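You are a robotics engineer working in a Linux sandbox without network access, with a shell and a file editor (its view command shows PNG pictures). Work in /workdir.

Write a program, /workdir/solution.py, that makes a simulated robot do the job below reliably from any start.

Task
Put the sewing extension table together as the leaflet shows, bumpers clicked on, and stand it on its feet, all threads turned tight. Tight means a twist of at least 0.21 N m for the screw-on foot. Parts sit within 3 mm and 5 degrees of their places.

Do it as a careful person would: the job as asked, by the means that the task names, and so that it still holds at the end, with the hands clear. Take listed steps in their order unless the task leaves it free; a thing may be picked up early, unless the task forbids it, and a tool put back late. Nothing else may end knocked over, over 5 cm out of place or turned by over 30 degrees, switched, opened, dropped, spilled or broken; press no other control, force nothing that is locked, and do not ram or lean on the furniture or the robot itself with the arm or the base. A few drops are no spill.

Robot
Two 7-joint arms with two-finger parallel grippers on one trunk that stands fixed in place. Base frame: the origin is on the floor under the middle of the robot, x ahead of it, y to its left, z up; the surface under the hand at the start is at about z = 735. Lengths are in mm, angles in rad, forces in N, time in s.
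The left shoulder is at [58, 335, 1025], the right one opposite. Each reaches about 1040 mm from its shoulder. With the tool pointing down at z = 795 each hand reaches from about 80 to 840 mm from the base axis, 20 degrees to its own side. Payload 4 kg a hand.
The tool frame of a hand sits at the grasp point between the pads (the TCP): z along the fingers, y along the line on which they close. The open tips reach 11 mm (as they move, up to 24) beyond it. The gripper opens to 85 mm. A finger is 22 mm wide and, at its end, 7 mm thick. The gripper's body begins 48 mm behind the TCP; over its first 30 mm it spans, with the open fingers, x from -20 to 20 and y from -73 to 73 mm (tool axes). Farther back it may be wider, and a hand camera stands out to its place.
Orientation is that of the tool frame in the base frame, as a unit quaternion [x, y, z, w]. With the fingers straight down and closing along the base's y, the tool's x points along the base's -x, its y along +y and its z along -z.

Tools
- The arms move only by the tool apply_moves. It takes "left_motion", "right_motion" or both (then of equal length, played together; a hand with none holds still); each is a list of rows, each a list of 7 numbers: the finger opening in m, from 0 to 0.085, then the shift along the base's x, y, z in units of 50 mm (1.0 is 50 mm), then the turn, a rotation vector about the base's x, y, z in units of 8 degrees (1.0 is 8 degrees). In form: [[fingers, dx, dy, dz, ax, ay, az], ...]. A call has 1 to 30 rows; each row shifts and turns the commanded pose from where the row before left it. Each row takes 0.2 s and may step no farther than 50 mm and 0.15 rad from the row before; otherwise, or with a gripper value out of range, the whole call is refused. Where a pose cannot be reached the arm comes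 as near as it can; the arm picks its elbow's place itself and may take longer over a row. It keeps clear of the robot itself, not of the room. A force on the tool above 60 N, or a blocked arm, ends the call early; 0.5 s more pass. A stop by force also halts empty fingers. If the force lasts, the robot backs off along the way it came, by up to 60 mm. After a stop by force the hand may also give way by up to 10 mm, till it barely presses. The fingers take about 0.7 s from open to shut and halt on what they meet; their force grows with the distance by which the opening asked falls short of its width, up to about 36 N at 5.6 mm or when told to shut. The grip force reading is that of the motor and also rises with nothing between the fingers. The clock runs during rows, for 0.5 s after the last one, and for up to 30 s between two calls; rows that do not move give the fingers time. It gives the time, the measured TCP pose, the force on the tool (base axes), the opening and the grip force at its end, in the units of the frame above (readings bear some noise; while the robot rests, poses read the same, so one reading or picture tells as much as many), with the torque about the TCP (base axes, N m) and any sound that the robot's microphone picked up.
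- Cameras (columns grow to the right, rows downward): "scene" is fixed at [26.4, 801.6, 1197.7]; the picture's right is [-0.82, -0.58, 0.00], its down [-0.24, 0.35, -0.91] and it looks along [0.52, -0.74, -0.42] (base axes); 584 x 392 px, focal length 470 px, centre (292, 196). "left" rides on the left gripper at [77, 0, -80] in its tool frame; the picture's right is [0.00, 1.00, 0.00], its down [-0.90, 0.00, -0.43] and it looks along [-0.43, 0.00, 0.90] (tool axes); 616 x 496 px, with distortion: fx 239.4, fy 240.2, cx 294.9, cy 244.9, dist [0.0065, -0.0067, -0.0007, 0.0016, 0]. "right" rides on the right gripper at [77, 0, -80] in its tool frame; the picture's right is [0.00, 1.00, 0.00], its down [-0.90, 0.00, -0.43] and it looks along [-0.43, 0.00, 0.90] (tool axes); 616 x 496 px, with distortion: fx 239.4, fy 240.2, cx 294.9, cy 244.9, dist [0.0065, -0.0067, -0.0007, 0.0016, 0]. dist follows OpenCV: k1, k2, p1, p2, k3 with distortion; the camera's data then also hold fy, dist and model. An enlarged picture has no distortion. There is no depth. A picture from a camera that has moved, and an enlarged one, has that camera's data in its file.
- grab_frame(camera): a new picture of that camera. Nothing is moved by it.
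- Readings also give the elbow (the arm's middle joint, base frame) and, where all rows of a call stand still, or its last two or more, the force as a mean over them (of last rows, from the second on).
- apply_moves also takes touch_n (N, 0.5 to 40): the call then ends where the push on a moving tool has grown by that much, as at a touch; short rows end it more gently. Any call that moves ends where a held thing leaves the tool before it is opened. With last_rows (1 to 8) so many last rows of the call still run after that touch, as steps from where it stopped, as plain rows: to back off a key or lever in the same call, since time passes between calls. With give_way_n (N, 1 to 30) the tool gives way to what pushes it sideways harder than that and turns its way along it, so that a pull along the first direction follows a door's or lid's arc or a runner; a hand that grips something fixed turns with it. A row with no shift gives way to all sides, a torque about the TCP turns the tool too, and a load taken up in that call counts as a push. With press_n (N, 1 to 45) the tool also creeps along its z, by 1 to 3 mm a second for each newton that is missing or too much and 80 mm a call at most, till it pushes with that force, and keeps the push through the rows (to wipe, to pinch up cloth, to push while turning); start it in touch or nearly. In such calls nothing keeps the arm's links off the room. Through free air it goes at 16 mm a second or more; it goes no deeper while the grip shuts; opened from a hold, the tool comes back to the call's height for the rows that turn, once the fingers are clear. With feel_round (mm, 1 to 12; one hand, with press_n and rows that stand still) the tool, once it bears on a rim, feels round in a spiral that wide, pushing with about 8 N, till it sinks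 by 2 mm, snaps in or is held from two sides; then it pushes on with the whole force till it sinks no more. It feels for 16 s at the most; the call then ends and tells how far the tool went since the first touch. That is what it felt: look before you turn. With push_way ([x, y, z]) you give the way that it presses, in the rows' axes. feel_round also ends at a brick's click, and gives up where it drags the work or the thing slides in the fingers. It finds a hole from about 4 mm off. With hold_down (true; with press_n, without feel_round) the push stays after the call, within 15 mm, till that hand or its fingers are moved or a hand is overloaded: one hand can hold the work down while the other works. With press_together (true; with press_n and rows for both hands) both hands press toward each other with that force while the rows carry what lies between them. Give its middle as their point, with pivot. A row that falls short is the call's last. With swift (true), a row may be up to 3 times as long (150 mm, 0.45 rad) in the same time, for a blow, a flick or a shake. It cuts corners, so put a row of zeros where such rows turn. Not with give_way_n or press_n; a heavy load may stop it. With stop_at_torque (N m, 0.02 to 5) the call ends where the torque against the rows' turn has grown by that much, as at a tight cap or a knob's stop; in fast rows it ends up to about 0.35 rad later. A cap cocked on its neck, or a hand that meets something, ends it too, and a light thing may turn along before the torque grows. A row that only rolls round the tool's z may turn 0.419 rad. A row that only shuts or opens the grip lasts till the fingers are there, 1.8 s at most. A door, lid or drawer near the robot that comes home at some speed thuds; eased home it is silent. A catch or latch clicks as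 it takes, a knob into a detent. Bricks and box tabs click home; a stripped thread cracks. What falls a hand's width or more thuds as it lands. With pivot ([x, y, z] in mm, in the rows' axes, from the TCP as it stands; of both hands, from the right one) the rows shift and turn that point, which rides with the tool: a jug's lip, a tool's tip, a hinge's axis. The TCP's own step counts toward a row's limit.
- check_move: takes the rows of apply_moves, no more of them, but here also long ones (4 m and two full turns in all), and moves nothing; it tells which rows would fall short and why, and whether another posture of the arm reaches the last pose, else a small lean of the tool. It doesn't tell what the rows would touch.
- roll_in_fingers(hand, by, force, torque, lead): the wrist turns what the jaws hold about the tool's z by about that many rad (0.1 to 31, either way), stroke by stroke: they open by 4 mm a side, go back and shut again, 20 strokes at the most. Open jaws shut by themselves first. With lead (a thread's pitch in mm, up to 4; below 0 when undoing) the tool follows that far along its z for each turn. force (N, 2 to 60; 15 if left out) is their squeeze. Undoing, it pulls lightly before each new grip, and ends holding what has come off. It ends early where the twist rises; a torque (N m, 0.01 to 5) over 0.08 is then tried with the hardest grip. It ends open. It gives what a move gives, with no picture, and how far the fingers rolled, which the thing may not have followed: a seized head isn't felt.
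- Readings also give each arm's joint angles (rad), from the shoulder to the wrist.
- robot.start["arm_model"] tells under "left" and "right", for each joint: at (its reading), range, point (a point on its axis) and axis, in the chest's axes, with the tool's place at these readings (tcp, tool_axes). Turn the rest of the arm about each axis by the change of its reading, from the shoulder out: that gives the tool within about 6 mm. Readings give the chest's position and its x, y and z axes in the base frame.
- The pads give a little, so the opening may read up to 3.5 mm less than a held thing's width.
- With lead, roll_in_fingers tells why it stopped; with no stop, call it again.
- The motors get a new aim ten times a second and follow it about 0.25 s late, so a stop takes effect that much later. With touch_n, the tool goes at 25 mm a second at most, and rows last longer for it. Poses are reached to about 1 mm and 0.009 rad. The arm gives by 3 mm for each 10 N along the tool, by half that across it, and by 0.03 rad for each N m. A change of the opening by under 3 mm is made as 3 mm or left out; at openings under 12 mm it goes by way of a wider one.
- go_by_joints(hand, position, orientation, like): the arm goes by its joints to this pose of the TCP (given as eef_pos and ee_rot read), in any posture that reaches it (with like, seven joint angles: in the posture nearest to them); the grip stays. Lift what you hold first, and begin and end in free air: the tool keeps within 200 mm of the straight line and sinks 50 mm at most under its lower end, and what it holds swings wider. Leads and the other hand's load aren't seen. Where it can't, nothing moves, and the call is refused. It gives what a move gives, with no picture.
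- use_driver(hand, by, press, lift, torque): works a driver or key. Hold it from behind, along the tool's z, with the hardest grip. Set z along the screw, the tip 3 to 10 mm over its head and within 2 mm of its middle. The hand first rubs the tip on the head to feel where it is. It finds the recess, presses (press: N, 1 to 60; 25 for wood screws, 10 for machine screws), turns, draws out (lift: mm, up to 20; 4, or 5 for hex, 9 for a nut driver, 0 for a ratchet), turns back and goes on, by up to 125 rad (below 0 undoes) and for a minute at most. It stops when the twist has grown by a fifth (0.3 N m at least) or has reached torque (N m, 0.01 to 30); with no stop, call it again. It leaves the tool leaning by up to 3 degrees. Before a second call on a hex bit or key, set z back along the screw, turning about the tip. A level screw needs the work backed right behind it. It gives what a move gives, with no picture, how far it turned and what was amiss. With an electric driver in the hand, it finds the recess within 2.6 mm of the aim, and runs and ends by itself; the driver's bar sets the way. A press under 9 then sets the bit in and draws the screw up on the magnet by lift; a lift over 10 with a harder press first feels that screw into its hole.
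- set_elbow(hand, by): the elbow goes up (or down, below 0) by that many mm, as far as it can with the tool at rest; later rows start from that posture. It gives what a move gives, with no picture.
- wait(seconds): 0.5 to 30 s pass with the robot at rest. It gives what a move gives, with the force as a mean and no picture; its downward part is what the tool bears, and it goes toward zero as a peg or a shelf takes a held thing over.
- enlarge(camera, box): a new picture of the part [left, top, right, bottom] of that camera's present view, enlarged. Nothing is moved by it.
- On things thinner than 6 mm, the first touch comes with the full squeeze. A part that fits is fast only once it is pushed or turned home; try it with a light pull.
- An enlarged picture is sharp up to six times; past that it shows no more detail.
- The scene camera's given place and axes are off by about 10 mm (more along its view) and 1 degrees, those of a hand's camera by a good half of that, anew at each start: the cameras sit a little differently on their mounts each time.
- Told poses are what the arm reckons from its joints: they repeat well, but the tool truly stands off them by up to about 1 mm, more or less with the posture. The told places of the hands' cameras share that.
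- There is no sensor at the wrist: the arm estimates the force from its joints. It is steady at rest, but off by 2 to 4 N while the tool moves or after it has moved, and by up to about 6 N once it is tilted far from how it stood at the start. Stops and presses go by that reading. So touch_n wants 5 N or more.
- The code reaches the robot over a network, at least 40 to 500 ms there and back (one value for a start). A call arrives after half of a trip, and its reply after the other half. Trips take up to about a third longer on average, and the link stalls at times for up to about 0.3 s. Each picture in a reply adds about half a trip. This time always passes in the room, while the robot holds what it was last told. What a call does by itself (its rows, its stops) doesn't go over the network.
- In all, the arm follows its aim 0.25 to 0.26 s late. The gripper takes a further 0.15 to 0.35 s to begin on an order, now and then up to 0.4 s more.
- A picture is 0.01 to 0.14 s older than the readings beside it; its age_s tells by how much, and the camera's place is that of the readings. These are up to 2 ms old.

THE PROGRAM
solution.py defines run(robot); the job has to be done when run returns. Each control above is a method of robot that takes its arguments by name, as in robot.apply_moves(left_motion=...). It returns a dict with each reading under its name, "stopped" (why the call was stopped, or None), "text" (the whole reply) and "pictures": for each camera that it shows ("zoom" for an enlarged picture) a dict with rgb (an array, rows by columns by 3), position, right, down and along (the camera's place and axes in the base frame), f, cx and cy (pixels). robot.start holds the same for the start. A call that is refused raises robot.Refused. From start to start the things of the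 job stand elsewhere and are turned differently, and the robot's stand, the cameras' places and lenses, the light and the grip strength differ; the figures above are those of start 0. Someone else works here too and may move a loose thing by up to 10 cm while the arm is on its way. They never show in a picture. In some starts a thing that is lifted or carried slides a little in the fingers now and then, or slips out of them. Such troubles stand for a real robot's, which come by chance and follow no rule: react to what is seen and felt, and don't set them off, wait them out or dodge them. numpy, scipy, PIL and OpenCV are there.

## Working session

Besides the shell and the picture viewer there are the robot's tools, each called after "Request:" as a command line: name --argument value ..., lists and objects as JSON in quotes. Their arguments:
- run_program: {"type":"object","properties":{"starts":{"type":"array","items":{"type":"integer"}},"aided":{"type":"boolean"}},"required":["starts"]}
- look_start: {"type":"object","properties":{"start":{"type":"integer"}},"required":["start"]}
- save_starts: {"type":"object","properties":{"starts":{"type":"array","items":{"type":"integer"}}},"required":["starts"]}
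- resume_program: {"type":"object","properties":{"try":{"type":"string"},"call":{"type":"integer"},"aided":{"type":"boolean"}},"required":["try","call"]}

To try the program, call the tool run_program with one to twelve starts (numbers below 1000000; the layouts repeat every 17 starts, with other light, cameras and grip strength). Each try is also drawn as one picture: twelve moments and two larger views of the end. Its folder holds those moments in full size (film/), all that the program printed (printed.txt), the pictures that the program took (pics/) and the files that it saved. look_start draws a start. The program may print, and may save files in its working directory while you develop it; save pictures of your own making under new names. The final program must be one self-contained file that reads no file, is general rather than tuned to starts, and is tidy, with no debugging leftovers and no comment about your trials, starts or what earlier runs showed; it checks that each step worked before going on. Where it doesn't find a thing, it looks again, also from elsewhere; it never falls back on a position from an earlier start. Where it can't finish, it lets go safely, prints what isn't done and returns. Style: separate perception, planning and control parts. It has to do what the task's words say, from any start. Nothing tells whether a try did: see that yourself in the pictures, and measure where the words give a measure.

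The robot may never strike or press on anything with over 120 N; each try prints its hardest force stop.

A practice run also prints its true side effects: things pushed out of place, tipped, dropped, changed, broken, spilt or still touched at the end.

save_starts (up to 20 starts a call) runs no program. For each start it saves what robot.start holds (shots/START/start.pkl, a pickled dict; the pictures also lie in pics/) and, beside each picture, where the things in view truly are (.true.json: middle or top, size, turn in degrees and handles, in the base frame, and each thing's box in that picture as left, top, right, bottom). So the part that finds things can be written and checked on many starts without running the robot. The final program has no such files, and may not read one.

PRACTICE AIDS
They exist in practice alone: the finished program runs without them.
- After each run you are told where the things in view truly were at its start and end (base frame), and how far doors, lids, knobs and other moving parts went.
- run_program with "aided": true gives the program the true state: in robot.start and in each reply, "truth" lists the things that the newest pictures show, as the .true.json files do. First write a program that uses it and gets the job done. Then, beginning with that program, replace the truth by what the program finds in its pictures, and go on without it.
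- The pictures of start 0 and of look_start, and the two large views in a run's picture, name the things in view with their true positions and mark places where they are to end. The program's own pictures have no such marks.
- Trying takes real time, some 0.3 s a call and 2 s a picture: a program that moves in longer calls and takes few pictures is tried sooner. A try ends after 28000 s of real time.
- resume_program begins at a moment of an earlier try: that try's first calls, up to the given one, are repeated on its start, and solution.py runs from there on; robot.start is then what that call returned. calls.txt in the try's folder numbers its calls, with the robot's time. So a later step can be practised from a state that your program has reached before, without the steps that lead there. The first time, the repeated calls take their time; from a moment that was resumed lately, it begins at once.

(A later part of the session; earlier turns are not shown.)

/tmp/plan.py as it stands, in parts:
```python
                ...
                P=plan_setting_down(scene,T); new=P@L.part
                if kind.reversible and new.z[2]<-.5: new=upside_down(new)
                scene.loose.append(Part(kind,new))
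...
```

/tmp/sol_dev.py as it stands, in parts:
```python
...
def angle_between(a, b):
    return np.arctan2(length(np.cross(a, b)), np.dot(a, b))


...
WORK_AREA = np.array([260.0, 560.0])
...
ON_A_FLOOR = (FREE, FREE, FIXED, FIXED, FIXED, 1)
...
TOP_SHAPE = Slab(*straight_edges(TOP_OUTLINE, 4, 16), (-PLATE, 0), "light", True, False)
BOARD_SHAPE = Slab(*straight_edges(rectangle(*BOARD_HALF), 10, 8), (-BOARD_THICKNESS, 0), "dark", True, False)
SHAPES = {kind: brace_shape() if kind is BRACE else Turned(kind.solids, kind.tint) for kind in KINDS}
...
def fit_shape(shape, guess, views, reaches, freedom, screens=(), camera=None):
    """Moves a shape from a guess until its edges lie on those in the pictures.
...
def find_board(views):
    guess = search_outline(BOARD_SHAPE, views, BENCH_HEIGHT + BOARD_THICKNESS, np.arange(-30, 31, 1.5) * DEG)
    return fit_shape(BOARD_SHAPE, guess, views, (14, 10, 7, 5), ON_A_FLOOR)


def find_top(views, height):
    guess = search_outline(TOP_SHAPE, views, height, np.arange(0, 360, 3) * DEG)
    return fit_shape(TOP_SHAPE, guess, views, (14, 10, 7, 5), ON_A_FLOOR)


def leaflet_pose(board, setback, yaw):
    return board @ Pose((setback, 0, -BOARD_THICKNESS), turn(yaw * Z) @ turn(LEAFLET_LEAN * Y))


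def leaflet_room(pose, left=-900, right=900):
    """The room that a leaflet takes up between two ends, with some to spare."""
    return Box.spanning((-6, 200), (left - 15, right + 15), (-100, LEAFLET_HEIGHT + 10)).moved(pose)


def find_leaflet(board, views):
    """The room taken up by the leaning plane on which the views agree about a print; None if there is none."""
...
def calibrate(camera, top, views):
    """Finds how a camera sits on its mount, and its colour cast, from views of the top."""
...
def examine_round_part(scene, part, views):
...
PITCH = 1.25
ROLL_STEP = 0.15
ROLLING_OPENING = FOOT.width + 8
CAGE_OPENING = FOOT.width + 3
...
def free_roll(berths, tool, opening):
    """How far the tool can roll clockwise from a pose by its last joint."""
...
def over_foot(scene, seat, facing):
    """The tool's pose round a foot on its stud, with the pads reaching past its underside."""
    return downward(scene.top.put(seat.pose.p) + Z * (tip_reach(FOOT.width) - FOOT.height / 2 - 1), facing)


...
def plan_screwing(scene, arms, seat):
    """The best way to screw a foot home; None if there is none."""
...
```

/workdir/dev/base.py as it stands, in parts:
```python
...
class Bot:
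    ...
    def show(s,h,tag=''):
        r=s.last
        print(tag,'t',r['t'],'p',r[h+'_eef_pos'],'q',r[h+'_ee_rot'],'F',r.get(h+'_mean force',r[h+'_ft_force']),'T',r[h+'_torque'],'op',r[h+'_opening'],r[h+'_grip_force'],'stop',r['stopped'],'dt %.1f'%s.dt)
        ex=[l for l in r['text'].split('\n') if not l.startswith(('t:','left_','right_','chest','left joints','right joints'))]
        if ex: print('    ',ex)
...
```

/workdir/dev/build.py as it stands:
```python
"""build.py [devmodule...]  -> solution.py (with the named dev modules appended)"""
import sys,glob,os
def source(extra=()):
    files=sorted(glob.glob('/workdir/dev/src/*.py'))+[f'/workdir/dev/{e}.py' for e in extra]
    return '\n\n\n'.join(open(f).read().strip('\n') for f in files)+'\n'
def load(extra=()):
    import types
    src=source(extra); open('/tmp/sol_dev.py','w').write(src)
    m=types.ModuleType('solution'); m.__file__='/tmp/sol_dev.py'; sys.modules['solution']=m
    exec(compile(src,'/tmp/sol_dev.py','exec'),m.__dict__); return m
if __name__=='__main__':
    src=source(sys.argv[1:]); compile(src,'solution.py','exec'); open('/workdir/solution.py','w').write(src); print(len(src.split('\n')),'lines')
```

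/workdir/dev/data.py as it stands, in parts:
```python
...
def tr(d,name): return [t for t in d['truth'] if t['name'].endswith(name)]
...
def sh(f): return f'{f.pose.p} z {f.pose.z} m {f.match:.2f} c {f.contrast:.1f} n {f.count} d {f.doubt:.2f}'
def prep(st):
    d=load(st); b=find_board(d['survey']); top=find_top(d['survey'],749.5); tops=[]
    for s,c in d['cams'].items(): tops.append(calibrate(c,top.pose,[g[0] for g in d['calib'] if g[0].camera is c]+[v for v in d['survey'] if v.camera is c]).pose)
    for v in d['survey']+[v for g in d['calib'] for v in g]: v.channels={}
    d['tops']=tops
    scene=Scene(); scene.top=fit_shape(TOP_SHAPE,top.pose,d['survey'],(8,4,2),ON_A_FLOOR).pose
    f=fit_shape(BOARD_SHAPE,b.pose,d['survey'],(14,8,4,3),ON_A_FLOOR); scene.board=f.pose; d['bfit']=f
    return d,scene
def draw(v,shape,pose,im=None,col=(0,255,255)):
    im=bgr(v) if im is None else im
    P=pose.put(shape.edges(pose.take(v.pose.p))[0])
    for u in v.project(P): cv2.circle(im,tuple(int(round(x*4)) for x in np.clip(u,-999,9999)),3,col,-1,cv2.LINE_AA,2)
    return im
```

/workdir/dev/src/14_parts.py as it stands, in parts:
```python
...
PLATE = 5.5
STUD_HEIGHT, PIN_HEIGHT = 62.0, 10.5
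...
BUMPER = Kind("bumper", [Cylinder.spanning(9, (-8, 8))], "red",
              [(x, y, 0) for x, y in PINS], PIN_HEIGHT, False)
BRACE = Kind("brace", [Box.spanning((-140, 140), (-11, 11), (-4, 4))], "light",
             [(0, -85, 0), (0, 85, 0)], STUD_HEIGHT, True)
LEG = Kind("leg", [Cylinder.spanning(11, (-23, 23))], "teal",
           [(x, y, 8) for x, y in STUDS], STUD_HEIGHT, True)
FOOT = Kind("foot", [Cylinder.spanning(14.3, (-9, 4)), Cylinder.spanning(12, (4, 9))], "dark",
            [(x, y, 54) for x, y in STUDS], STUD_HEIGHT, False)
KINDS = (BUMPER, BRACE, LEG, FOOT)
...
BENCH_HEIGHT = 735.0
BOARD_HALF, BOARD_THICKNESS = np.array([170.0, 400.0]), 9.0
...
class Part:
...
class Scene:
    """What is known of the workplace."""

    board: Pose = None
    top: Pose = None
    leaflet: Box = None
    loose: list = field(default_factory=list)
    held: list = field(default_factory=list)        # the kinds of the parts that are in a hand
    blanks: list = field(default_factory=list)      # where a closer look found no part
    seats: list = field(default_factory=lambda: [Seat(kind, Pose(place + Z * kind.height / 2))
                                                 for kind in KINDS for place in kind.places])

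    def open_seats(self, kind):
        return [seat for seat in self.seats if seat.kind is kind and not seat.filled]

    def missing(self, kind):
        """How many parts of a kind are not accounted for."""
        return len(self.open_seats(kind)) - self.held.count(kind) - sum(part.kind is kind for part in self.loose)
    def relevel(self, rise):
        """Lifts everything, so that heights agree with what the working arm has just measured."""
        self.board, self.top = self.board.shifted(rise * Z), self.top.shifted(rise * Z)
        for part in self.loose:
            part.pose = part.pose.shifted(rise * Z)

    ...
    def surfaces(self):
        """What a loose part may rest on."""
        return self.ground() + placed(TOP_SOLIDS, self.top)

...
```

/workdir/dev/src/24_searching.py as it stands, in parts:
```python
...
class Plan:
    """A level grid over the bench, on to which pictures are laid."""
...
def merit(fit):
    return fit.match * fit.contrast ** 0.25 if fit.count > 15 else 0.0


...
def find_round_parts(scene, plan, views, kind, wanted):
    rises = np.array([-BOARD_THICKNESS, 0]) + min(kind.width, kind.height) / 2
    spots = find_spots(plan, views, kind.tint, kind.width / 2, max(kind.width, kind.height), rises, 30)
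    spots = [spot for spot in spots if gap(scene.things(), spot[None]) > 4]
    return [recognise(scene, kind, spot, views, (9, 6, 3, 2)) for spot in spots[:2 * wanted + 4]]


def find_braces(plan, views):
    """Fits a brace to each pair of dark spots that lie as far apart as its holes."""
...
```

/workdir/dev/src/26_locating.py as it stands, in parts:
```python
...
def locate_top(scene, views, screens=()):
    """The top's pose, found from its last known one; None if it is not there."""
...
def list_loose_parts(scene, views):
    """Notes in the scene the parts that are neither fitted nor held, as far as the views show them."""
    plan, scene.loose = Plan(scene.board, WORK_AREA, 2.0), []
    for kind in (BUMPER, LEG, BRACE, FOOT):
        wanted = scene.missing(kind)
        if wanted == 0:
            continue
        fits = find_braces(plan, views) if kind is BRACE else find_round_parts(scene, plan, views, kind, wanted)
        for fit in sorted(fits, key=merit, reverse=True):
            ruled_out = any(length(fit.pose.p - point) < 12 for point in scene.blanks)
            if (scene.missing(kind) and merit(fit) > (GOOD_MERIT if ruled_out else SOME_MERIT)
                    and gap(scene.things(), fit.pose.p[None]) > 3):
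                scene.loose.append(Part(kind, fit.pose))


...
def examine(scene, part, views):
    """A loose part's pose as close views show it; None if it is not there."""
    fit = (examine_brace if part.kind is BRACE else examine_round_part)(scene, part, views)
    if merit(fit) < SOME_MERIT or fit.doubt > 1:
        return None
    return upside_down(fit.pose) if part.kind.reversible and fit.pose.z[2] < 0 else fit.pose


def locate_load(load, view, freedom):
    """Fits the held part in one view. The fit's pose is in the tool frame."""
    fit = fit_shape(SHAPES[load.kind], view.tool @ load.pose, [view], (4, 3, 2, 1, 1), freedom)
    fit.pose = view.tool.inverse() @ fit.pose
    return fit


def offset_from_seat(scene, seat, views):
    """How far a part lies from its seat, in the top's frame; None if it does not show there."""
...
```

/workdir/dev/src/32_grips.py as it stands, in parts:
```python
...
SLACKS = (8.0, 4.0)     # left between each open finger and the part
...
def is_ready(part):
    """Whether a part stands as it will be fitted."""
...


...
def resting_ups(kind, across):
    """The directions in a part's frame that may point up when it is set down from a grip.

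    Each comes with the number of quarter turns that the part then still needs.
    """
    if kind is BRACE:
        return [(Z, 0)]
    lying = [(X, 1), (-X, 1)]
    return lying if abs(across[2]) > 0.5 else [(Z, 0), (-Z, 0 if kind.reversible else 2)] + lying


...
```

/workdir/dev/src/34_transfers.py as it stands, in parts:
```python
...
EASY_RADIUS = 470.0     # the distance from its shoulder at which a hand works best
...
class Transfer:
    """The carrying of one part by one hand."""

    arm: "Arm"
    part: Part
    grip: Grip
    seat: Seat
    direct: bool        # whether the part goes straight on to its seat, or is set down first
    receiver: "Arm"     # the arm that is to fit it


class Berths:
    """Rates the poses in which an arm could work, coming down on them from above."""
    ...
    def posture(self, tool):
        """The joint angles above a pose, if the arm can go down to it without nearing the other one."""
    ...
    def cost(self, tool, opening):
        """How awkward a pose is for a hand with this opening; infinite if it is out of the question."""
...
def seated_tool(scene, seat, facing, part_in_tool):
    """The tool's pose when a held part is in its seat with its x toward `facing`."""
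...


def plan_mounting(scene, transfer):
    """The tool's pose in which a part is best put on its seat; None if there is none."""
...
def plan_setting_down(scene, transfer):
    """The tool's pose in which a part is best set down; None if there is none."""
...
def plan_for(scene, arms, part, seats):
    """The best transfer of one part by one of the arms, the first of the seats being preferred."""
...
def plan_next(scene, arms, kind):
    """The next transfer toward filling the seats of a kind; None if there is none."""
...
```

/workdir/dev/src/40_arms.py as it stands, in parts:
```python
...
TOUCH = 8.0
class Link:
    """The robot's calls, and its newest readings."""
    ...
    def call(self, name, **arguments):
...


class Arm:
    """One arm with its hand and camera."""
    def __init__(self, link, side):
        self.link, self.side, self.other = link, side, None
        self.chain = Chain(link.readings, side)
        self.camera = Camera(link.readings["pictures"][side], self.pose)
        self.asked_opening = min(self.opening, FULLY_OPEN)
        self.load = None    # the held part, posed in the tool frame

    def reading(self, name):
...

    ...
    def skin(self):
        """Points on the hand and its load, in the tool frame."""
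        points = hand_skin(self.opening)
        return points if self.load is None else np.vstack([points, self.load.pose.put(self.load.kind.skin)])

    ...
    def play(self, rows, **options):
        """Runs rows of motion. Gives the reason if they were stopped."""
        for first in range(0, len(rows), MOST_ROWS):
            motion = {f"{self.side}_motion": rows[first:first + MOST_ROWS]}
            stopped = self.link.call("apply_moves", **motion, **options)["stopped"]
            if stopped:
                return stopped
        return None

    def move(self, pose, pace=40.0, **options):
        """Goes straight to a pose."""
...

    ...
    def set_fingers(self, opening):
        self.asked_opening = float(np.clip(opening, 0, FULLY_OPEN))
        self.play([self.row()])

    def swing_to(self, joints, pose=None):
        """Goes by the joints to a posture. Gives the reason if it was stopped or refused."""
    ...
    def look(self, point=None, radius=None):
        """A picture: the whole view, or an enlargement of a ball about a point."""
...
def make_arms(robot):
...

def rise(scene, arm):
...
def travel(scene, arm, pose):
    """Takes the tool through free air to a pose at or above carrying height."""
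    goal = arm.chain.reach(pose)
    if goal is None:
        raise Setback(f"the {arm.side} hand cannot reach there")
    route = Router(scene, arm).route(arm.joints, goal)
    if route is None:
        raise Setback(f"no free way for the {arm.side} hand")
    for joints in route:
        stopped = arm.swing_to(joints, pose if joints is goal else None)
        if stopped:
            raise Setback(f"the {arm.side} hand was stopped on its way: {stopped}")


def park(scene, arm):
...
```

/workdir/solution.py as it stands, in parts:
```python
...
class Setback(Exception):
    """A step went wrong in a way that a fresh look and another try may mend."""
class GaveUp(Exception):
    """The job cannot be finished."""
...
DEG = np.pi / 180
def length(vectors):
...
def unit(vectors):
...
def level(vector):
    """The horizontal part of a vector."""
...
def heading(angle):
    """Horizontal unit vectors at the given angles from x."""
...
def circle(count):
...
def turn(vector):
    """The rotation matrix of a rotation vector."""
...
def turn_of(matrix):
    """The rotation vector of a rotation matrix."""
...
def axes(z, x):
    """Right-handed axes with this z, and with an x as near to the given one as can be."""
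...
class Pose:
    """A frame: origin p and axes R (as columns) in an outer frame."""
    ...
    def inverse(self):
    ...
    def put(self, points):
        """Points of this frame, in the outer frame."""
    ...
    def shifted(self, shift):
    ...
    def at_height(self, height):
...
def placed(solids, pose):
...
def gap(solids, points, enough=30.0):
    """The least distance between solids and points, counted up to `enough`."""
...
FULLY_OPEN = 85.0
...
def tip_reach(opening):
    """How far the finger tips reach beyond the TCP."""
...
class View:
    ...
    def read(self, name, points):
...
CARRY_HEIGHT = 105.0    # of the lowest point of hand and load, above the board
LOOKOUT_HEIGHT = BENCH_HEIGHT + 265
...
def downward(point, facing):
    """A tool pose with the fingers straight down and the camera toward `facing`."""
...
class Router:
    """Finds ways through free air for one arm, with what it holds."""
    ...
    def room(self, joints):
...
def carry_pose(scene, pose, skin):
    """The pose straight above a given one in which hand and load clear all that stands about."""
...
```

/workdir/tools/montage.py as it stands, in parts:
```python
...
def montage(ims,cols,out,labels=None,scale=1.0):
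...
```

```bash
cd /workdir; python3 - <<'E'
p='dev/src/32_grips.py'; s=open(p).read()
s=s.replace('''        return [(Z, 0)]
''','''        return [(np.cross(X, across) * np.sign(across[1]), 0)]
''')
open(p,'w').write(s)
s=open('/tmp/plan.py').read()
s=s.replace("                if kind.reversible and","                if kind is BRACE: new=Pose(new.p,axes(Z,new.x))\n                if kind.reversible and")
open('/tmp/plan.py','w').write(s)
E
python3 /tmp/plan.py 0 3
cd dev/src
cat > 42_looking.py <<'E'
# ======================================================================================
# Control: looking
# ======================================================================================

USUAL_MIDDLE = np.array([455.0, 75.0, LOOKOUT_HEIGHT])


def tour(scene, arm, poses):
    """Pictures from those of the poses that the arm can get to. It ends parked."""
    views = []
    for pose in poses:
        try:
            travel(scene, arm, pose)
        except Setback:
            continue
        views.append(arm.look())
    park(scene, arm)
    return views


def survey(scene, arms, middle):
    """Pictures of the whole work area."""
    for arm in arms:
        park(scene, arm)
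    return [view for arm in arms for view in tour(scene, arm, survey_poses(arm, middle))]


def find_workplace(scene, arms):
    """Finds the board, the top and the leaflet, and calibrates both hand cameras on the top."""
    views = []
    for shift in ((0, 0, 0), (50, 90, 30), (-40, -90, 30)):
        views += survey(scene, arms, USUAL_MIDDLE + shift)
        board, top = find_board(views), find_top(views, BENCH_HEIGHT + BOARD_THICKNESS + PLATE)
        if board.match > 0.2 and top.match > 0.2:
            break
    else:
        raise GaveUp("the board and the top were not found")
    scene.board, scene.top = board.pose, top.pose
    scene.leaflet = leaflet_room(leaflet_pose(scene.board, 205, 0))
    tops, near_views = [], []
    for arm in arms:
        for _ in range(3):
            near = tour(scene, arm, calibration_poses(scene, arm))
            fit = calibrate(arm.camera, scene.top, near + [view for view in views if view.camera is arm.camera])
            if fit.match > 0.7:
                break
            arm.camera.error, views = Pose(), survey(scene, arms, USUAL_MIDDLE)
            scene.top = find_top(views, scene.top.p[2]).pose
        else:
            raise GaveUp(f"the {arm.side} camera could not be calibrated")
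        tops.append(fit.pose)
        near_views += near
    for view in views + near_views:
        view.channels.clear()
    scene.top = Pose(np.mean([top.p for top in tops], axis=0), axes(Z, tops[-1].x))
    board = scene.board.at_height(scene.top.p[2] - PLATE)
    scene.board = fit_shape(BOARD_SHAPE, board, views, (14, 8, 4, 3), ON_A_FLOOR).pose
    scene.leaflet = find_leaflet(scene.board, views + near_views) or scene.leaflet
    list_loose_parts(scene, views)


def look_round(scene, arms):
    """Finds the top and the loose parts anew, from places that differ a little each time."""
    scene.surveys += 1
    middle = scene.board.at_height(LOOKOUT_HEIGHT).p + 25 * heading(2.4 * scene.surveys) - 15 * X
    views = survey(scene, arms, middle)
    if not track_top(scene, views):
        raise Setback("the top was not found")
    list_loose_parts(scene, views)


def track_top(scene, views, screens=()):
    """Brings the top's pose up to date, searching for it if it is not where it was."""
    top = locate_top(scene, views, screens)
    if top is None:
        last, scene.top = scene.top, find_top(views, scene.top.p[2]).pose
        top, scene.top = locate_top(scene, views, screens), last
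    if top is not None:
        scene.relevel(top.p[2] - scene.top.p[2])
        scene.top = top
    return top is not None


def sight_top(scene, arm):
    """Measures the top from where the hand is. Gives the view."""
    view, last = arm.look(), scene.top
    screens = placed(arm.load.part.kind.solids, view.tool @ arm.load.grip.part) if arm.load else []
    if not track_top(scene, [view], screens):
        raise Setback("the top is not in sight")
    if length(scene.top.put(TOP_SHAPE.points) - last.put(TOP_SHAPE.points)).max() > 15:
        raise Setback("the top has moved")
    return view


def inspect(scene, transfer):
    """Measures a loose part from close by, with the hand that is to take it."""
    arm, part = transfer.arm, transfer.part
    poses, views = plan_lookouts(scene, transfer), []
    if poses is None:
        raise Setback(f"the {part.kind.name} cannot be looked at")
    travel(scene, arm, poses[0])
    for pose in poses:
        if pose is not poses[0] and arm.move(pose):
            raise Setback(f"the {arm.side} hand was stopped on its way")
        views.append(arm.look() if part.kind is BRACE else arm.look(part.pose.p, 45))
    pose = examine(scene, part, views)
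    if pose is None:
        scene.blanks.append(part.pose.p)
        scene.loose.remove(part)
        raise Setback(f"the {part.kind.name} is not where it was")
    sunk = gap(scene.surfaces(), pose.put(part.kind.skin))
    if abs(sunk) < 3 and is_ready(Part(part.kind, pose)):
        scene.relevel(sunk)
    part.pose = pose


def check_seat(scene, arm, seat, low=-2.0, high=2.0):
    """Whether a part shows on its seat, at most so far below and above it."""
    view = sight_top(scene, arm)
    if seat.kind is not BRACE:
        view = arm.look(scene.top.put(seat.pose.p), 40)
    offset = offset_from_seat(scene, seat, [view])
    return offset is not None and length(level(offset)) < 2.5 and low < offset[2] < high
E
cat > 35_lookouts.py <<'E'
# ======================================================================================
# Planning: where to look from
# ======================================================================================

def survey_poses(arm, middle):
    """Poses from which a hand's camera covers its own half of the work area."""
    side = np.sign(arm.chain.shoulder[1])
    places = [(-75, 405, 12), (75, 405, 12), (75, 205, 0), (-75, 205, 0), (-75, 5, 0), (75, 5, 0)]
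    return [downward(middle + (x, side * y, 0), -side * Y).turned(side * lean * DEG * X) for x, y, lean in places]


def calibration_poses(scene, arm):
    """Poses that show the top from many sides, in the order of the wrist's roll."""
    router, options = Router(scene, arm), []
    for facing, lean in itertools.product(circle(12), (0 * X, X, -X, Y, -Y)):
        frame = axes(-Z, facing) @ turn(20 * DEG * lean)
        pose = Pose(scene.top.p - frame @ (265 * unit(Z - 0.12 * X) + arm.camera.mount.p), frame)
        joints = arm.chain.reach(pose)
        if joints is not None and router.room(joints) > 20:
            options.append((pose, joints))
    chosen = options[len(options) // 2:][:1]
    while len(chosen) < min(8, len(options)):
        chosen.append(max(options, key=lambda new: min(
            length(new[0].x - old.x) + 2.5 * length(new[0].z - old.z) for old, _ in chosen)))
    return [pose for pose, _ in sorted(chosen, key=lambda option: option[1][6])]


def plan_lookouts(scene, transfer):
    """Three poses in a row that show a loose part from close by; None if there are none."""
    arm, part = transfer.arm, transfer.part
    berths, options = Berths(scene, arm), []
    above = level(part.pose.p) + (scene.board.p[2] + CARRY_HEIGHT + tip_reach(30)) * Z
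    inward = unit(level(arm.chain.shoulder - above)) * np.sign(length(level(arm.chain.shoulder - above)) - EASY_RADIUS)
    grip_facing = unit(np.cross(Z, transfer.grip.tool.y))
    for angle, pull in itertools.product(np.arange(12) * 30 * DEG, (0, 30, 60, 90)):
        middle = downward(above + pull * inward, turn(angle * Z) @ grip_facing)
        seen = middle.take(part.pose.p)
        if -10 < seen[0] < 100:
            options.append((min(angle, 2 * np.pi - angle) + pull / 40, middle))
    for _, middle in sorted(options, key=lambda option: option[0]):
        poses = [middle.shifted(shift * middle.y) for shift in (60, -60, 0)]
        postures = [berths.posture(pose) for pose in poses]
        if (all(berths.cost(pose, transfer.grip.opening) < np.inf for pose in poses)
                and np.ptp(postures, axis=0).max() < 1):
            return poses
    return None
E
cat > 44_handling.py <<'E'
# ======================================================================================
# Control: handling parts
# ======================================================================================

HOVER = 5.0         # between a part and the tip of its stud or pin, while it is lined up
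SLID = 1.5          # how far a part may have moved in the fingers
IN_HAND = (3, 0.3, 3, 0.003, 0.1, 0.003)


def go_above(scene, arm, tool):
    above = carry_pose(scene, tool, arm.skin())
    now = arm.pose
    if length(above.p - now.p) > 40 or length(turn_of(above.R @ now.R.T)) > 0.3:
        travel(scene, arm, above)
    elif arm.move(above):
        raise Setback(f"the {arm.side} hand was stopped on its way")


def descend(arm, tool, gentle=6.0):
    """Goes down to a pose, feeling its way, the last of it slowly. Gives how far above it the tool ends."""
    now = arm.pose
    turning = tool.shifted(Z * min(gentle, max(now.p[2] - tool.p[2], 0)))
    arm.play(arm.rows(now, turning, pace=20) + arm.rows(turning, tool, pace=1.6), touch_n=TOUCH)
    return arm.pose.p[2] - tool.p[2]


def look_at_load(arm):
    part = arm.load.grip.part
    view = arm.look() if arm.load.part.kind is BRACE else arm.look(arm.pose.put(part.p), 34)
    return locate_load(arm.load.part.kind, part, view, IN_HAND)


def holds(arm):
    return abs(arm.opening - arm.load.grip.width + 1) < 4


def let_go(scene, arm, opening):
    arm.set_fingers(opening)
    if arm.load:
        scene.held.remove(arm.load.part.kind)
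    arm.load = None


def take(scene, transfer):
    arm, part, grip = transfer.arm, transfer.part, transfer.grip
    arm.set_fingers(grip.opening)
    go_above(scene, arm, grip.tool)
    if descend(arm, grip.tool, gentle=3) > 1.5:
        raise Setback(f"the fingers met something on their way to the {part.kind.name}")
    arm.set_fingers(0)
    missed_by = arm.pose.take(grip.tool.p)
    grip.part = grip.part.shifted(missed_by * (1, 0, 1))
    arm.load = transfer
    scene.loose.remove(part)
    scene.held.append(part.kind)
    if not holds(arm):
        let_go(scene, arm, grip.opening)
        raise Setback(f"the fingers missed the {part.kind.name}")
    transfer.first_sight = look_at_load(arm)
    rise(scene, arm)
    check_load(arm)


def check_load(arm):
    """Makes sure that the part is still in the fingers. One that has slid is no longer fitted directly."""
    transfer = arm.load
    if not holds(arm):
        raise Setback(f"the {transfer.part.kind.name} slipped out of the fingers")
    if transfer.direct:
        sight, first = look_at_load(arm), transfer.first_sight
        moved = length(sight.pose.put(transfer.part.kind.skin) - first.pose.put(transfer.part.kind.skin)).max()
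        note("load", moved, first, sight)
        if moved > 3 * SLID:
            transfer.direct = False
            raise Setback(f"the {transfer.part.kind.name} slid in the fingers")


def set_down(scene, arm):
    transfer = arm.load
    kind, tool = transfer.part.kind, plan_setting_down(scene, transfer)
    if tool is None:
        raise Setback(f"no room to set the {kind.name} down")
    go_above(scene, arm, tool)
    check_load(arm)
    if descend(arm, tool.shifted(-4 * Z), gentle=12) > 20:
        raise Setback(f"the {kind.name} met something on its way down")
    pose = tool @ transfer.grip.part
    let_go(scene, arm, transfer.grip.opening)
    if kind.reversible and abs(pose.z[2]) > 0.9:
        pose = Pose(pose.p, axes(Z, pose.x))
    scene.loose.append(Part(kind, pose))
    rise(scene, arm)


def line_up(scene, arm, facing):
    """Brings the held part just above the tip of its stud or pin. Gives the tool's pose at the seat."""
    transfer = arm.load
    seat = transfer.seat
    lift = (seat.kind.mouth - seat.pose.p[2] + seat.kind.height / 2 + HOVER) * Z
    seated = seated_tool(scene, seat, scene.top.R @ facing, transfer.grip.part)
    if descend(arm, seated.shifted(lift), gentle=0) > 2:
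        raise Setback(f"the {seat.kind.name} met something above its seat")
    for _ in range(4):
        view = sight_top(scene, arm)
        seated = seated_tool(scene, seat, scene.top.R @ facing, transfer.grip.part)
        hover = seated.shifted(lift)
        reach = view.tool.inverse() @ hover
        miss = length(reach.put(transfer.grip.part.put(seat.kind.skin)) - transfer.grip.part.put(seat.kind.skin)).max()
        note("line up", miss, reach.p)
        if miss < 0.35:
            break
        arm.play(arm.rows(view.tool, hover))
    return seated


def slip_on(arm, seated, play):
    """Lowers the held part straight down. Gives how far above its seat it ends."""
    drop = arm.pose.p[2] - seated.p[2]
    entry = min(drop, HOVER + 5)
    rows = [arm.row(-Z * entry / 7)] * 7
    if drop > entry:
        rows += arm.rows(Pose(), Pose(-Z * max(drop - entry - 3, 0)), pace=20) + [arm.row(-Z * (3 + play) / 4)] * 4
    arm.play(rows, touch_n=TOUCH)
    return arm.pose.p[2] - seated.p[2]


def click_on(arm, seated):
    """Presses the held bumper on to its pin till it clicks."""
    for force in (28, 38, 45):
        reply = arm.link.call("apply_moves", **{f"{arm.side}_motion": [arm.row()] * 10}, press_n=force)
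        note("press", force, arm.pose.p[2] - seated.p[2], reply["text"][-200:])
        if arm.pose.p[2] < seated.p[2] + 1:
            break
    clicked = "snap" in reply["text"]
    arm.shift(Z * 0.35 * abs(arm.reading("ft_force")[2]), pace=5)
    return clicked


def mount(scene, arm):
    """Puts the held part on its seat, and makes sure that it sits there."""
    transfer = arm.load
    seat, tool = transfer.seat, plan_mounting(scene, transfer)
    if tool is None:
        transfer.direct = False
        raise Setback(f"the {arm.side} hand cannot put the {seat.kind.name} on its seat")
    facing = (tool @ transfer.grip.part).x @ scene.top.R
    go_above(scene, arm, tool)
    check_load(arm)
    sight_top(scene, arm)
    seated = line_up(scene, arm, facing)
    check_load(arm)
    above = slip_on(arm, seated, play=2)
    note("slip on", above)
    if above > ENTERS[seat.kind] + 2:
        transfer.direct = False
        raise Setback(f"the {seat.kind.name} did not go on")
    if seat.kind is BUMPER:
        click_on(arm, seated)
    if seat.kind is FOOT:
        start_thread(scene, arm, seat)
    let_go(scene, arm, transfer.grip.opening)
    seat.filled = True
    rise(scene, arm)
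    if not check_seat(scene, arm, seat, high=2 + ENTERS[seat.kind] * (seat.kind is FOOT)):
        note("seat check failed")


ENTERS = {BUMPER: PIN_HEIGHT, BRACE: 0, LEG: 0, FOOT: 7}
E
cat > 46_screwing.py <<'E'
# ======================================================================================
# Control: screwing
# ======================================================================================

FREE_TURN = 26.0        # a foot turns at least this far before it bears on its leg
MOST_TURN = 60.0
STOP_TWIST, TIGHT_TWIST, LEAST_TWIST = 0.3, 0.38, 0.28


def roll(arm, angle, step=ROLL_STEP, **options):
    """Rolls the tool clockwise, following the thread. Gives how far it went and whether it was stopped."""
    count, start = int(np.ceil(abs(angle) / step)), arm.pose
    row = arm.row(-Z * PITCH * angle / count / (2 * np.pi), -Z * angle / count)
    done = 0.0
    for first in range(0, count, 18):
        rows = [row] * min(18, count - first)
        stopped = arm.play(rows, **options)
        done, start = done + turn_of(arm.pose.R @ start.R.T) @ -Z, arm.pose
        if stopped:
            return done, True
    return done, False


def twist(arm):
    """The twist that the resting tool puts on what it holds, as the arm estimates it."""
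    arm.link.call("wait", seconds=0.5)
    return float(arm.reading("torque")[2])


def start_thread(scene, arm, seat):
    """Turns the foot that rests on its stud until the thread holds it."""
    stroke = free_roll(Berths(scene, arm), arm.pose, ROLLING_OPENING)
    arm.shift(-1.5 * Z)
    before = arm.pose.p[2]
    seat.turned, _ = roll(arm, stroke, stop_at_torque=STOP_TWIST)
    note("start thread", seat.turned, arm.pose.p[2] - before, arm.reading("ft_force"))


def reach_foot(scene, arm, seat, facing, opening):
    """Brings the open fingers down round a foot."""
    arm.set_fingers(FOOT.width + 2 * SLACKS[0])
    go_above(scene, arm, over_foot(scene, seat, scene.top.R @ facing))
    sight_top(scene, arm)
    if descend(arm, over_foot(scene, seat, scene.top.R @ facing), gentle=0) > 2:
        raise Setback("the fingers met something on their way to a foot")
    view = sight_top(scene, arm)
    arm.play(arm.rows(view.tool, over_foot(scene, seat, scene.top.R @ facing)))
    arm.set_fingers(opening)


def wind_up(arm, idle):
    """Turns a foot on in small steps while its twist is short of tight. Gives the twist at the end."""
    twists = [twist(arm) - idle]
    while twists[-1] < TIGHT_TWIST and len(twists) < 8:
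        roll(arm, 0.05)
        twists.append(twist(arm) - idle)
    note("wind up", np.array(twists), idle)
    return twists[-1]


def stroke_foot(arm, seat, stroke):
    """One stroke on a foot, and back. Gives whether the foot became tight."""
    arm.set_fingers(0)
    if abs(arm.opening - FOOT.width) > 3:
        raise Setback("the fingers missed the foot")
    idle, start = twist(arm), arm.pose
    turned, tight, end = 0.0, False, stroke - 0.4
    while turned < end - 0.1 and not tight:
        fast = min(FREE_TURN - seat.turned - turned, end - turned)
        angle, step = (fast, ROLL_STEP) if fast > 0.3 else (end - turned, 0.07)
        done, stopped = roll(arm, angle, step, stop_at_torque=STOP_TWIST)
        turned += done
        if stopped:
            before = arm.pose
            tight = wind_up(arm, idle) > LEAST_TWIST
            turned += turn_of(arm.pose.R @ before.R.T) @ -Z
    seat.turned += turned
    loaded = twist(arm)
    arm.set_fingers(ROLLING_OPENING)
    note("stroke", seat.turned, tight, loaded - idle, loaded - twist(arm), arm.pose.p - start.p, arm.reading("ft_force"))
    if not tight:
        roll(arm, -turned)
        arm.move(start)
    return tight


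def screw_home(scene, arms, seat):
    plan = plan_screwing(scene, arms, seat)
    if plan is None:
        raise GaveUp("the hands cannot both reach the top to screw a foot on")
    arm, holder = plan.arm, plan.arm.other
    for each in arms:
        park(scene, each)
    reach_foot(scene, holder, plan.held, plan.held_facing, CAGE_OPENING)
    reach_foot(scene, arm, seat, plan.facing, ROLLING_OPENING)
    while not seat.tight:
        if seat.turned > MOST_TURN:
            raise GaveUp("a foot turns without getting tight")
        seat.tight = stroke_foot(arm, seat, plan.stroke)
    for each in (holder, arm):
        each.set_fingers(FOOT.width + 2 * SLACKS[0])
        rise(scene, each)
    if not check_seat(scene, arm, seat):
        note("foot check failed")
E
cat > 50_job.py <<'E'
# ======================================================================================
# The job
# ======================================================================================

MOST_SETBACKS, MOST_STEPS = 25, 90


def fetch(scene, arms, kind):
    """Takes up the next part of a kind."""
    transfer = plan_next(scene, arms, kind)
    if transfer is None:
        raise Setback(f"no {kind.name} was found that a hand can take")
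    arm = transfer.arm
    park(scene, arm.other)
    rise(scene, arm)
    arm.set_fingers(transfer.grip.opening)
    inspect(scene, transfer)
    seats = [transfer.seat] + [seat for seat in scene.open_seats(kind) if seat is not transfer.seat]
    if plan_next(scene, arms, kind, transfer.part) is not None:
        transfer = plan_for(scene, [arm], transfer.part, seats)
    if transfer is not None:
        take(scene, transfer)


def next_step(scene, arms):
    """Does the next thing that the leaflet asks for. Gives whether there was one."""
    for arm in arms:
        if arm.load:
            park(scene, arm.other)
            (mount if arm.load.direct else set_down)(scene, arm)
            return True
    for kind in KINDS:
        if scene.open_seats(kind):
            fetch(scene, arms, kind)
            return True
    for seat in scene.seats:
        if seat.kind is FOOT and not seat.tight:
            screw_home(scene, arms, seat)
            return True
    return False


def back_off(scene, arms):
    """Frees the hands of everything but a part that they carry, and lifts them clear."""
    for arm in arms:
        if not (arm.load and holds(arm)):
            let_go(scene, arm, max(arm.opening + 8, 40))
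        rise(scene, arm)


def finish(scene, arms):
    setbacks, stale = 0, False
    for _ in range(MOST_STEPS):
        try:
            if stale:
                look_round(scene, arms)
                stale = False
            checkpoint(scene, arms)
            if not next_step(scene, arms):
                return
        except Setback as setback:
            print(f"Looking again: {setback}.")
            setbacks, stale = setbacks + 1, True
            if setbacks > MOST_SETBACKS:
                raise GaveUp(f"too many setbacks, the last being that {setback}") from None
            back_off(scene, arms)
    raise GaveUp("it took too many steps")


def run(robot):
    scene, arms = Scene(), make_arms(robot)
    try:
        find_workplace(scene, arms)
        finish(scene, arms)
    except (GaveUp, Setback) as reason:
        print(f"Not done: {reason}.")
E
cd /workdir; python3 - <<'E'
p='dev/src/50_job.py'; s=open(p).read()
s=s.replace('''    if plan_next(scene, arms, kind, transfer.part) is not None:
        transfer = plan_for(scene, [arm], transfer.part, seats)
    if transfer is not None:
''','''    transfer = plan_for(scene, arms, transfer.part, seats)
    if transfer is not None and transfer.arm is arm:
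''')
open(p,'w').write(s)
p='dev/src/26_locating.py'; s=open(p).read()
s=s.replace('''def locate_load(load, view, freedom):''','''def locate_load(kind, pose, view, freedom):''').replace("SHAPES[load.kind], view.tool @ load.pose","SHAPES[kind], view.tool @ pose")
open(p,'w').write(s)
p='dev/src/34_transfers.py'; s=open(p).read()
s=s.replace('''# the arm that is to fit it
''','''# the arm that is to fit it
    first_sight: Fit = None
''')
open(p,'w').write(s)
p='dev/src/40_arms.py'; s=open(p).read()
s=s.replace("self.load = None    # the held part, posed in the tool frame","self.load = None    # the transfer under way")
s=s.replace("self.load.pose.put(self.load.kind.skin)","self.load.grip.part.put(self.load.part.kind.skin)")
s=s.replace('''        self.asked_opening = float(np.clip(opening, 0, FULLY_OPEN))
        self.play([self.row()])''','''        opening = float(np.clip(opening, 0, FULLY_OPEN))
        if opening != self.asked_opening:
            self.asked_opening = opening
            self.play([self.row()])''')
open(p,'w').write(s)
p='dev/src/14_parts.py'; s=open(p).read()
s=s.replace('''    seats: list = field(''','''    surveys: int = 0
    seats: list = field(''')
open(p,'w').write(s)
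E
cat > dev/hooks.py <<'E'
# ---- development hooks (never in the final file)
import pickle, time as _time, os as _os, sys as _sys, json as _json, traceback as _tb
np.set_printoptions(precision=2, suppress=True, linewidth=220)
_D = dict(link=None, calls=0, views=[], ck=0, t0=_time.time())
def _fmt(x):
    if isinstance(x, Fit): return f'<{x.pose.p} tilt {turn_of(axes(x.pose.z*np.sign(x.pose.z[2]),X))[:2]/DEG} m{x.match:.2f} c{x.contrast:.1f} n{x.count} d{x.doubt:.2f}>'
    if isinstance(x, Pose): return f'P{x.p} z{x.z} yaw {np.arctan2(x.x[1],x.x[0])/DEG:.2f}'
    if isinstance(x, (float, np.floating)): return f'{x:.2f}'
    return str(x)
def note(*a):
    t = _D['link'].readings.get('t', 0) if _D['link'] else 0
    with open('log.txt', 'a') as f: f.write(f"{_time.time()-_D['t0']:5.0f} {t:6.1f} c{_D['calls']} v{len(_D['views'])} " + ' '.join(map(_fmt, a)) + '\n')
_print = print
def print(*a): note('PRINT', *a); _print(f"c{_D['calls']}", *a)
_call = Link.call
def _hcall(self, name, **k):
    _D['link'] = self
    _D['calls'] += 1
    r = _call(self, name, **k)
    if r.get('stopped'): note('  stopped', name, r['stopped'][:150])
    tx = r.get('text', '')
    for line in tx.split('\n'):
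        if 'heard' in line or 'short' in line: note('  text', line[:200])
    return r
Link.call = _hcall
_look = Arm.look
def _hlook(self, *a):
    v = _look(self, *a); c = self.camera
    _os.makedirs('views', exist_ok=True)
    pickle.dump(dict(rgb=cv2.imencode('.jpg', v.rgb, [cv2.IMWRITE_JPEG_QUALITY, 97, cv2.IMWRITE_JPEG_SAMPLING_FACTOR, cv2.IMWRITE_JPEG_SAMPLING_FACTOR_444])[1], lens=vars(v.lens), told=(v.told.p, v.told.R), opening=v.opening, side=self.side,
                     other=(v.other_hand[0].p, v.other_hand[0].R, v.other_hand[1]), cam=((c.mount.p, c.mount.R), (c.error.p, c.error.R), c.white), by=_sys._getframe(1).f_code.co_name,
                     load=self.load and (self.load.part.kind.name, self.load.grip.part.p, self.load.grip.part.R)), open(f"views/{len(_D['views'])}.pkl", 'wb'))
    _D['views'].append(0)
    return v
Arm.look = _hlook
class _P(pickle.Pickler):
    def persistent_id(s, o):
        if isinstance(o, Kind): return 'K' + o.name
        if isinstance(o, Link): return 'L'
        if isinstance(o, type) and globals().get(o.__name__) is o: return 'C' + o.__name__
class _U(pickle.Unpickler):
    def persistent_load(s, i):
        if i == 'L': return _D['link']
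        return globals()[i[1:]] if i[0] == 'C' else {k.name: k for k in KINDS}[i[1:]]
def checkpoint(scene, arms):
    _os.makedirs('ck', exist_ok=True)
    _P(open(f"ck/{_D['calls']}.pkl", 'wb')).dump((scene, arms))
    note('CHECKPOINT', ''.join('x' if s.tight else 'o' if s.filled else '.' for s in scene.seats))
def _wrap(name, show):
    f = globals()[name]
    def g(*a, **k):
        r = f(*a, **k); note(name, *show(r, *a)); return r
    globals()[name] = g
def _tr(t): return ['None'] if t is None else [t.arm.side, t.part.kind.name, t.part.pose, 'direct' if t.direct else 'shift', t.seat.pose.p, 'tool', t.grip.tool, f'slack {t.grip.slack}']
_wrap('plan_next', lambda r, *a: _tr(r))
_wrap('examine', lambda r, s, p, v: [r, 'moved', None if r is None else r.p - p.pose.p])
_wrap('closed_end', lambda r, *a: [r])
_wrap('offset_from_seat', lambda r, *a: [r])
_wrap('locate_top', lambda r, *a: [r])
_wrap('calibrate', lambda r, c, *a: [r, c.error.p, turn_of(c.error.R) / DEG])
_wrap('list_loose_parts', lambda r, s, v: [f'{p.kind.name}{p.pose.p.round()}' for p in s.loose])
_wrap('find_leaflet', lambda r, *a: [r and r.pose, r and r.half])
_run = run
def run(robot):
    try:
        if 'arm_model' in robot.start and not robot.start.get('t'): return _run(robot)
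        cfg = _json.load(open('/workdir/dev/resume.json'))
        _D['link'] = Link(robot); _D['calls'] = cfg['call']
        scene, arms = _U(open(f"/workdir/runs/{cfg['try']}/ck/{cfg['call']}.pkl", 'rb')).load()
        if cfg.get('do'): exec(open(cfg['do']).read(), globals(), dict(scene=scene, arms=arms, robot=robot)); return
        try: finish(scene, arms)
        except (GaveUp, Setback) as e: print('Not done:', e)
    except Exception:
        note(_tb.format_exc()); raise
    finally: note('END')
E
python3 dev/build.py hooks; python3 -m pyflakes solution.py 2>/dev/null | head
```

```text
0 L R | [l brace [711 239] t15->[530 125 754] t0 lean 7/0 w23+8 c6 o[ 0. -3. 23.]] L R | L L R R | L L [r foot [ 709 -134] t27->[ 605 -225  753] t0 lean 0/27 w29+8 c-0 o[ 1.  0. 19.]] R R | 5s worst 1.0
3 R [l bumper [252 -92] t0->[ 315 -160  752] t0 lean 15/15 w18+8 c2 o[10.  0. 20.]] L | L [r brace [ 583 -311] t4->[ 465 -157  748] t0 lean 4/0 w22+8 c0 o[ 0.  0. 22.]] R | L L L R | L L L R | 12s worst 7.4
2216 lines
```

```bash
cd /workdir; cat > /tmp/ex.py <<'E'
import sys; sys.path.insert(0,'/workdir/dev')
from data import *
K={k.name:k for k in KINDS}
for st in map(int,sys.argv[1:]):
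    d,scene=prep(st); V=d['survey']; t=time.time(); list_loose_parts(scene,V); print('==',st,len(scene.loose),'%.1fs'%(time.time()-t))
    for k,p,vs in d['close']:
        part=min(scene.loose,key=lambda q:length(q.pose.p-p)); t=time.time()
        T=min(tr(d,k),key=lambda x:length(x['centre']-p))
        pose=examine(scene,part,vs)
        if pose is None: print(k,p,'NONE'); continue
        print(f'{k:6s}',pose.p-p,'z',pose.z,'tilt %.0f/%d'%(np.degrees(angle_between(pose.z,Z)),T['tilt']),'sunk %.1f'%gap(scene.surfaces(),pose.put(part.kind.skin)),'%.1fs'%(time.time()-t)) if T['tilt'] or not is_ready(Part(part.kind,pose)) or length(pose.p-p)>2.2 else None
E
python3 /tmp/ex.py 0 13 > /tmp/p1.txt 2>&1 & python3 /tmp/ex.py 9 6 > /tmp/p2.txt 2>&1; wait; cat /tmp/p1.txt /tmp/p2.txt
```

```text
== 0 12 6.1s
foot   [-1.38 -0.03 -2.44] z [0.46 0.04 0.89] tilt 28/27 sunk -2.1 1.4s
== 13 11 7.1s
bumper [-0.97 -0.33  0.31] z [ 1.   -0.02 -0.04] tilt 93/90 sunk -0.0 0.6s
leg [479. 522. 767.] NONE
== 9 11 6.8s
foot [482. 402. 753.] NONE
foot   [-1.15 -0.22 -3.67] z [-0.19  0.01 -0.98] tilt 169/0 sunk -3.8 1.3s
leg    [-32.74 -47.71  -0.64] z [-0.  0. -1.] tilt 180/90 sunk -3.6 1.2s
leg [466. 538. 767.] NONE
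== 6 12 7.0s
```

```bash
cd /workdir; sed -i 's/recognise(scene, kind, spot, views, (9, 6, 3, 2))/recognise(scene, kind, spot, views, (14, 9, 5, 3, 2))/' dev/src/24_searching.py; cat > /tmp/surv.py <<'E'
import sys; sys.path.insert(0,'/workdir/dev')
from data import *
for st in map(int,sys.argv[1:]):
    d,scene=prep(st); V=d['survey']; print('==',st)
    plan=Plan(scene.board,WORK_AREA,2.0)
    for k in (BUMPER,LEG,BRACE,FOOT):
        t=time.time(); n=len(k.places); F=find_braces(plan,V) if k is BRACE else find_round_parts(scene,plan,V,k,n)
        T=tr(d,k.name); C=np.array([x['centre'] for x in T]); o=[]
        for j,f in sorted(enumerate(F),key=lambda f:-merit(f[1]))[:n+2]:
            i=length(C-f.pose.p).argmin(); e=f.pose.p-C[i]
            good=length(e)<15
            o.append(f'#{j} {merit(f):.2f} '+(f'e{length(e):.1f} t{np.degrees(angle_between(f.pose.z,Z)):.0f}/{T[i]["tilt"]:.0f}' if good else f'FALSE{f.pose.p.astype(int)}'))
            if good: scene.loose.append(Part(k,f.pose))
        print(' ',k.name,len(F),'%.1fs'%(time.time()-t),' | '.join(o))
E
python3 /tmp/surv.py 0 13 > /tmp/p1.txt 2>&1 & python3 /tmp/surv.py 9 6 > /tmp/p2.txt 2>&1; wait; cat /tmp/p1.txt /tmp/p2.txt
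```

```text
== 0
  bumper 2 0.6s #1 0.92 e0.7 t90/0 | #0 0.86 e1.2 t92/0
  leg 5 1.0s #2 1.58 e0.9 t1/0 | #3 1.20 e0.9 t0/0 | #1 0.96 e0.4 t1/0 | #0 0.68 e0.6 t1/0 | #4 0.03 FALSE[276  46 746]
  brace 14 1.6s #0 1.90 e1.3 t4/0 | #1 1.69 e1.1 t13/15 | #13 0.72 FALSE[ 776 -105  749] | #5 0.54 FALSE[770   1 750]
  foot 12 4.1s #2 1.42 e1.2 t0/0 | #3 1.34 e0.5 t0/0 | #1 1.22 e2.5 t149/27 | #0 1.17 e1.1 t1/0 | #7 0.36 FALSE[495 -14 758] | #4 0.29 FALSE[794 110 749]
== 13
  bumper 2 0.6s #0 1.16 e1.6 t0/0 | #1 1.08 e0.5 t90/90
  leg 8 1.6s #1 1.59 e1.2 t0/0 | #3 1.58 e1.0 t0/0 | #0 1.29 e1.6 t3/0 | #2 1.24 e1.0 t1/0 | #4 0.06 FALSE[267  53 758] | #6 0.05 FALSE[267 -53 758]
  brace 5 1.5s #1 2.27 e0.7 t3/0 | #0 1.97 e0.3 t3/0 | #4 0.27 FALSE[732 126 742] | #2 0.26 FALSE[737  96 748]
  foot 12 4.6s #0 1.63 e0.4 t0/0 | #1 1.46 e2.1 t21/0 | #2 1.45 e1.1 t0/0 | #3 1.40 e0.7 t0/0 | #10 0.22 FALSE[676 -36 758] | #8 0.22 FALSE[782 -33 749]
== 9
  bumper 2 0.7s #1 0.79 e2.0 t0/0 | #0 0.74 e1.2 t0/0
  leg 5 1.2s #2 1.10 e0.2 t1/0 | #1 1.10 e0.6 t1/0 | #0 0.98 e1.5 t90/90 | #3 0.95 e1.6 t0/0 | #4 0.07 FALSE[672  67 745]
  brace 8 1.5s #0 2.06 e2.0 t3/0 | #1 1.85 e1.4 t1/0 | #7 0.44 FALSE[634 -29 745] | #5 0.33 FALSE[620  85 741]
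  foot 12 4.4s #3 1.10 e0.9 t0/0 | #0 1.08 e1.3 t180/0 | #2 1.06 e0.8 t180/0 | #1 0.91 e0.4 t0/0 | #11 0.34 FALSE[182 413 749] | #10 0.22 FALSE[305 268 763]
== 6
  bumper 3 0.7s #0 1.61 e0.7 t0/0 | #1 1.33 e0.3 t0/0 | #2 0.04 FALSE[179 389 743]
  leg 12 1.6s #3 1.39 e0.2 t1/0 | #1 1.34 e1.4 t0/0 | #0 1.24 e1.4 t1/0 | #2 1.19 e0.8 t1/0 | #6 0.20 FALSE[137 442 745] | #5 0.11 FALSE[153 427 746]
  brace 19 1.9s #1 2.17 e0.9 t2/0 | #2 1.64 e0.5 t0/0 | #16 0.58 FALSE[174 233 739] | #12 0.52 FALSE[193 249 745]
  foot 12 3.9s #0 1.35 e0.9 t0/0 | #3 1.34 e0.9 t180/0 | #1 1.32 e0.3 t0/0 | #2 1.21 e0.2 t0/0 | #8 0.54 FALSE[182 235 749] | #6 0.51 FALSE[182 354 749]
```

```bash
cd /workdir; python3 - <<'E'
p='dev/src/26_locating.py'; s=open(p).read()
s=s.replace('''                scene.loose.append(Part(kind, fit.pose))
''','''                # From afar, squat parts look much alike however they lie: a closer look will tell.
                scene.loose.append(Part(kind, fit.pose if kind.reversible else Pose(fit.pose.p)))
''')
open(p,'w').write(s)
p='dev/src/42_looking.py'; s=open(p).read()
s=s.replace("    if abs(sunk) < 3 and is_ready(Part(part.kind, pose)):","    if abs(sunk) < 3:")
open(p,'w').write(s)
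s=open('/tmp/ex.py').read()
a=s.index("        print(f'{k:6s}'")
s=s[:a]+"""        print(f'{k[:2]}{vs[0].camera is d["cams"]["left"]:d} %.0f/%d'%(np.degrees(angle_between(pose.z,Z)),T['tilt']),'s%.1f'%gap(scene.surfaces(),pose.put(part.kind.skin)),end=' | ')
    print()
"""
open('/tmp/ex.py','w').write(s)
E
python3 /tmp/ex.py 0 13 > /tmp/p1.txt 2>&1 & python3 /tmp/ex.py 9 6 > /tmp/p2.txt 2>&1; wait; cat /tmp/p1.txt /tmp/p2.txt;python3 dev/build.py hooks
```

```text
== 0 12 7.0s
le1 0/0 s0.0 | le1 1/0 s-0.3 | fo1 0/0 s-0.1 | fo1 0/0 s-0.6 | bu1 1/0 s-0.7 | fo0 1/0 s-0.6 | bu0 1/0 s-1.1 | le0 0/0 s-1.7 | le0 0/0 s-0.9 | br0 0/0 s-1.4 | fo0 28/27 s-2.0 | 
== 13 12 7.8s
br1 0/0 s-0.2 | fo1 0/0 s0.1 | bu1 87/90 s-0.0 | le1 0/0 s-0.0 | fo1 0/0 s-0.1 | br1 0/0 s-0.2 | le1 0/0 s0.3 | fo0 1/0 s-0.5 | le0 0/0 s-0.1 | bu0 1/0 s-1.0 | fo0 1/0 s-0.7 | le0 0/0 s-0.6 | 
== 9 12 7.5s
le1 1/0 s-0.2 | le1 1/0 s-0.2 | fo1 0/0 s-0.5 | fo1 0/0 s-0.2 | le1 90/90 s-0.9 | leg [466. 538. 767.] NONE
bu0 1/0 s-1.1 | fo0 0/0 s-0.9 | fo0 0/0 s-1.0 | br0 0/0 s-1.2 | bu0 0/0 s-0.7 | 
== 6 12 7.8s
le1 0/0 s-0.4 | fo1 1/0 s-0.3 | fo1 0/0 s-0.5 | br1 0/0 s-0.5 | le1 0/0 s0.2 | br0 0/0 s-0.6 | fo0 1/0 s-0.4 | le0 0/0 s-0.9 | fo0 1/0 s-0.3 | le0 0/0 s-0.4 | 
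2217 lines
```

```bash
cd /workdir; cat > /tmp/e2.py <<'E'
import sys; sys.path.insert(0,'/workdir/dev')
from data import *
d,scene=prep(9); V=d['survey']; list_loose_parts(scene,V)
k,p,vs=[c for c in d['close'] if c[0]=='leg' and c[1][1]>530][0]
part=min(scene.loose,key=lambda q:length(q.pose.p-p)); print(part.pose.p,part.pose.z)
f=examine_round_part(scene,part,vs); print(sh(f))
montage([draw(v,SHAPES[LEG],f.pose) for v in vs],3,'/workdir/view/m.png',scale=.6)
E
python3 /tmp/e2.py
```

```text
[464.65 538.8  767.01] [ 0. -0.  1.]
[465.48 538.83 766.53] z [ 0.   -0.01  1.  ] m 0.55 c 1.5 n 97 d 2.30
```

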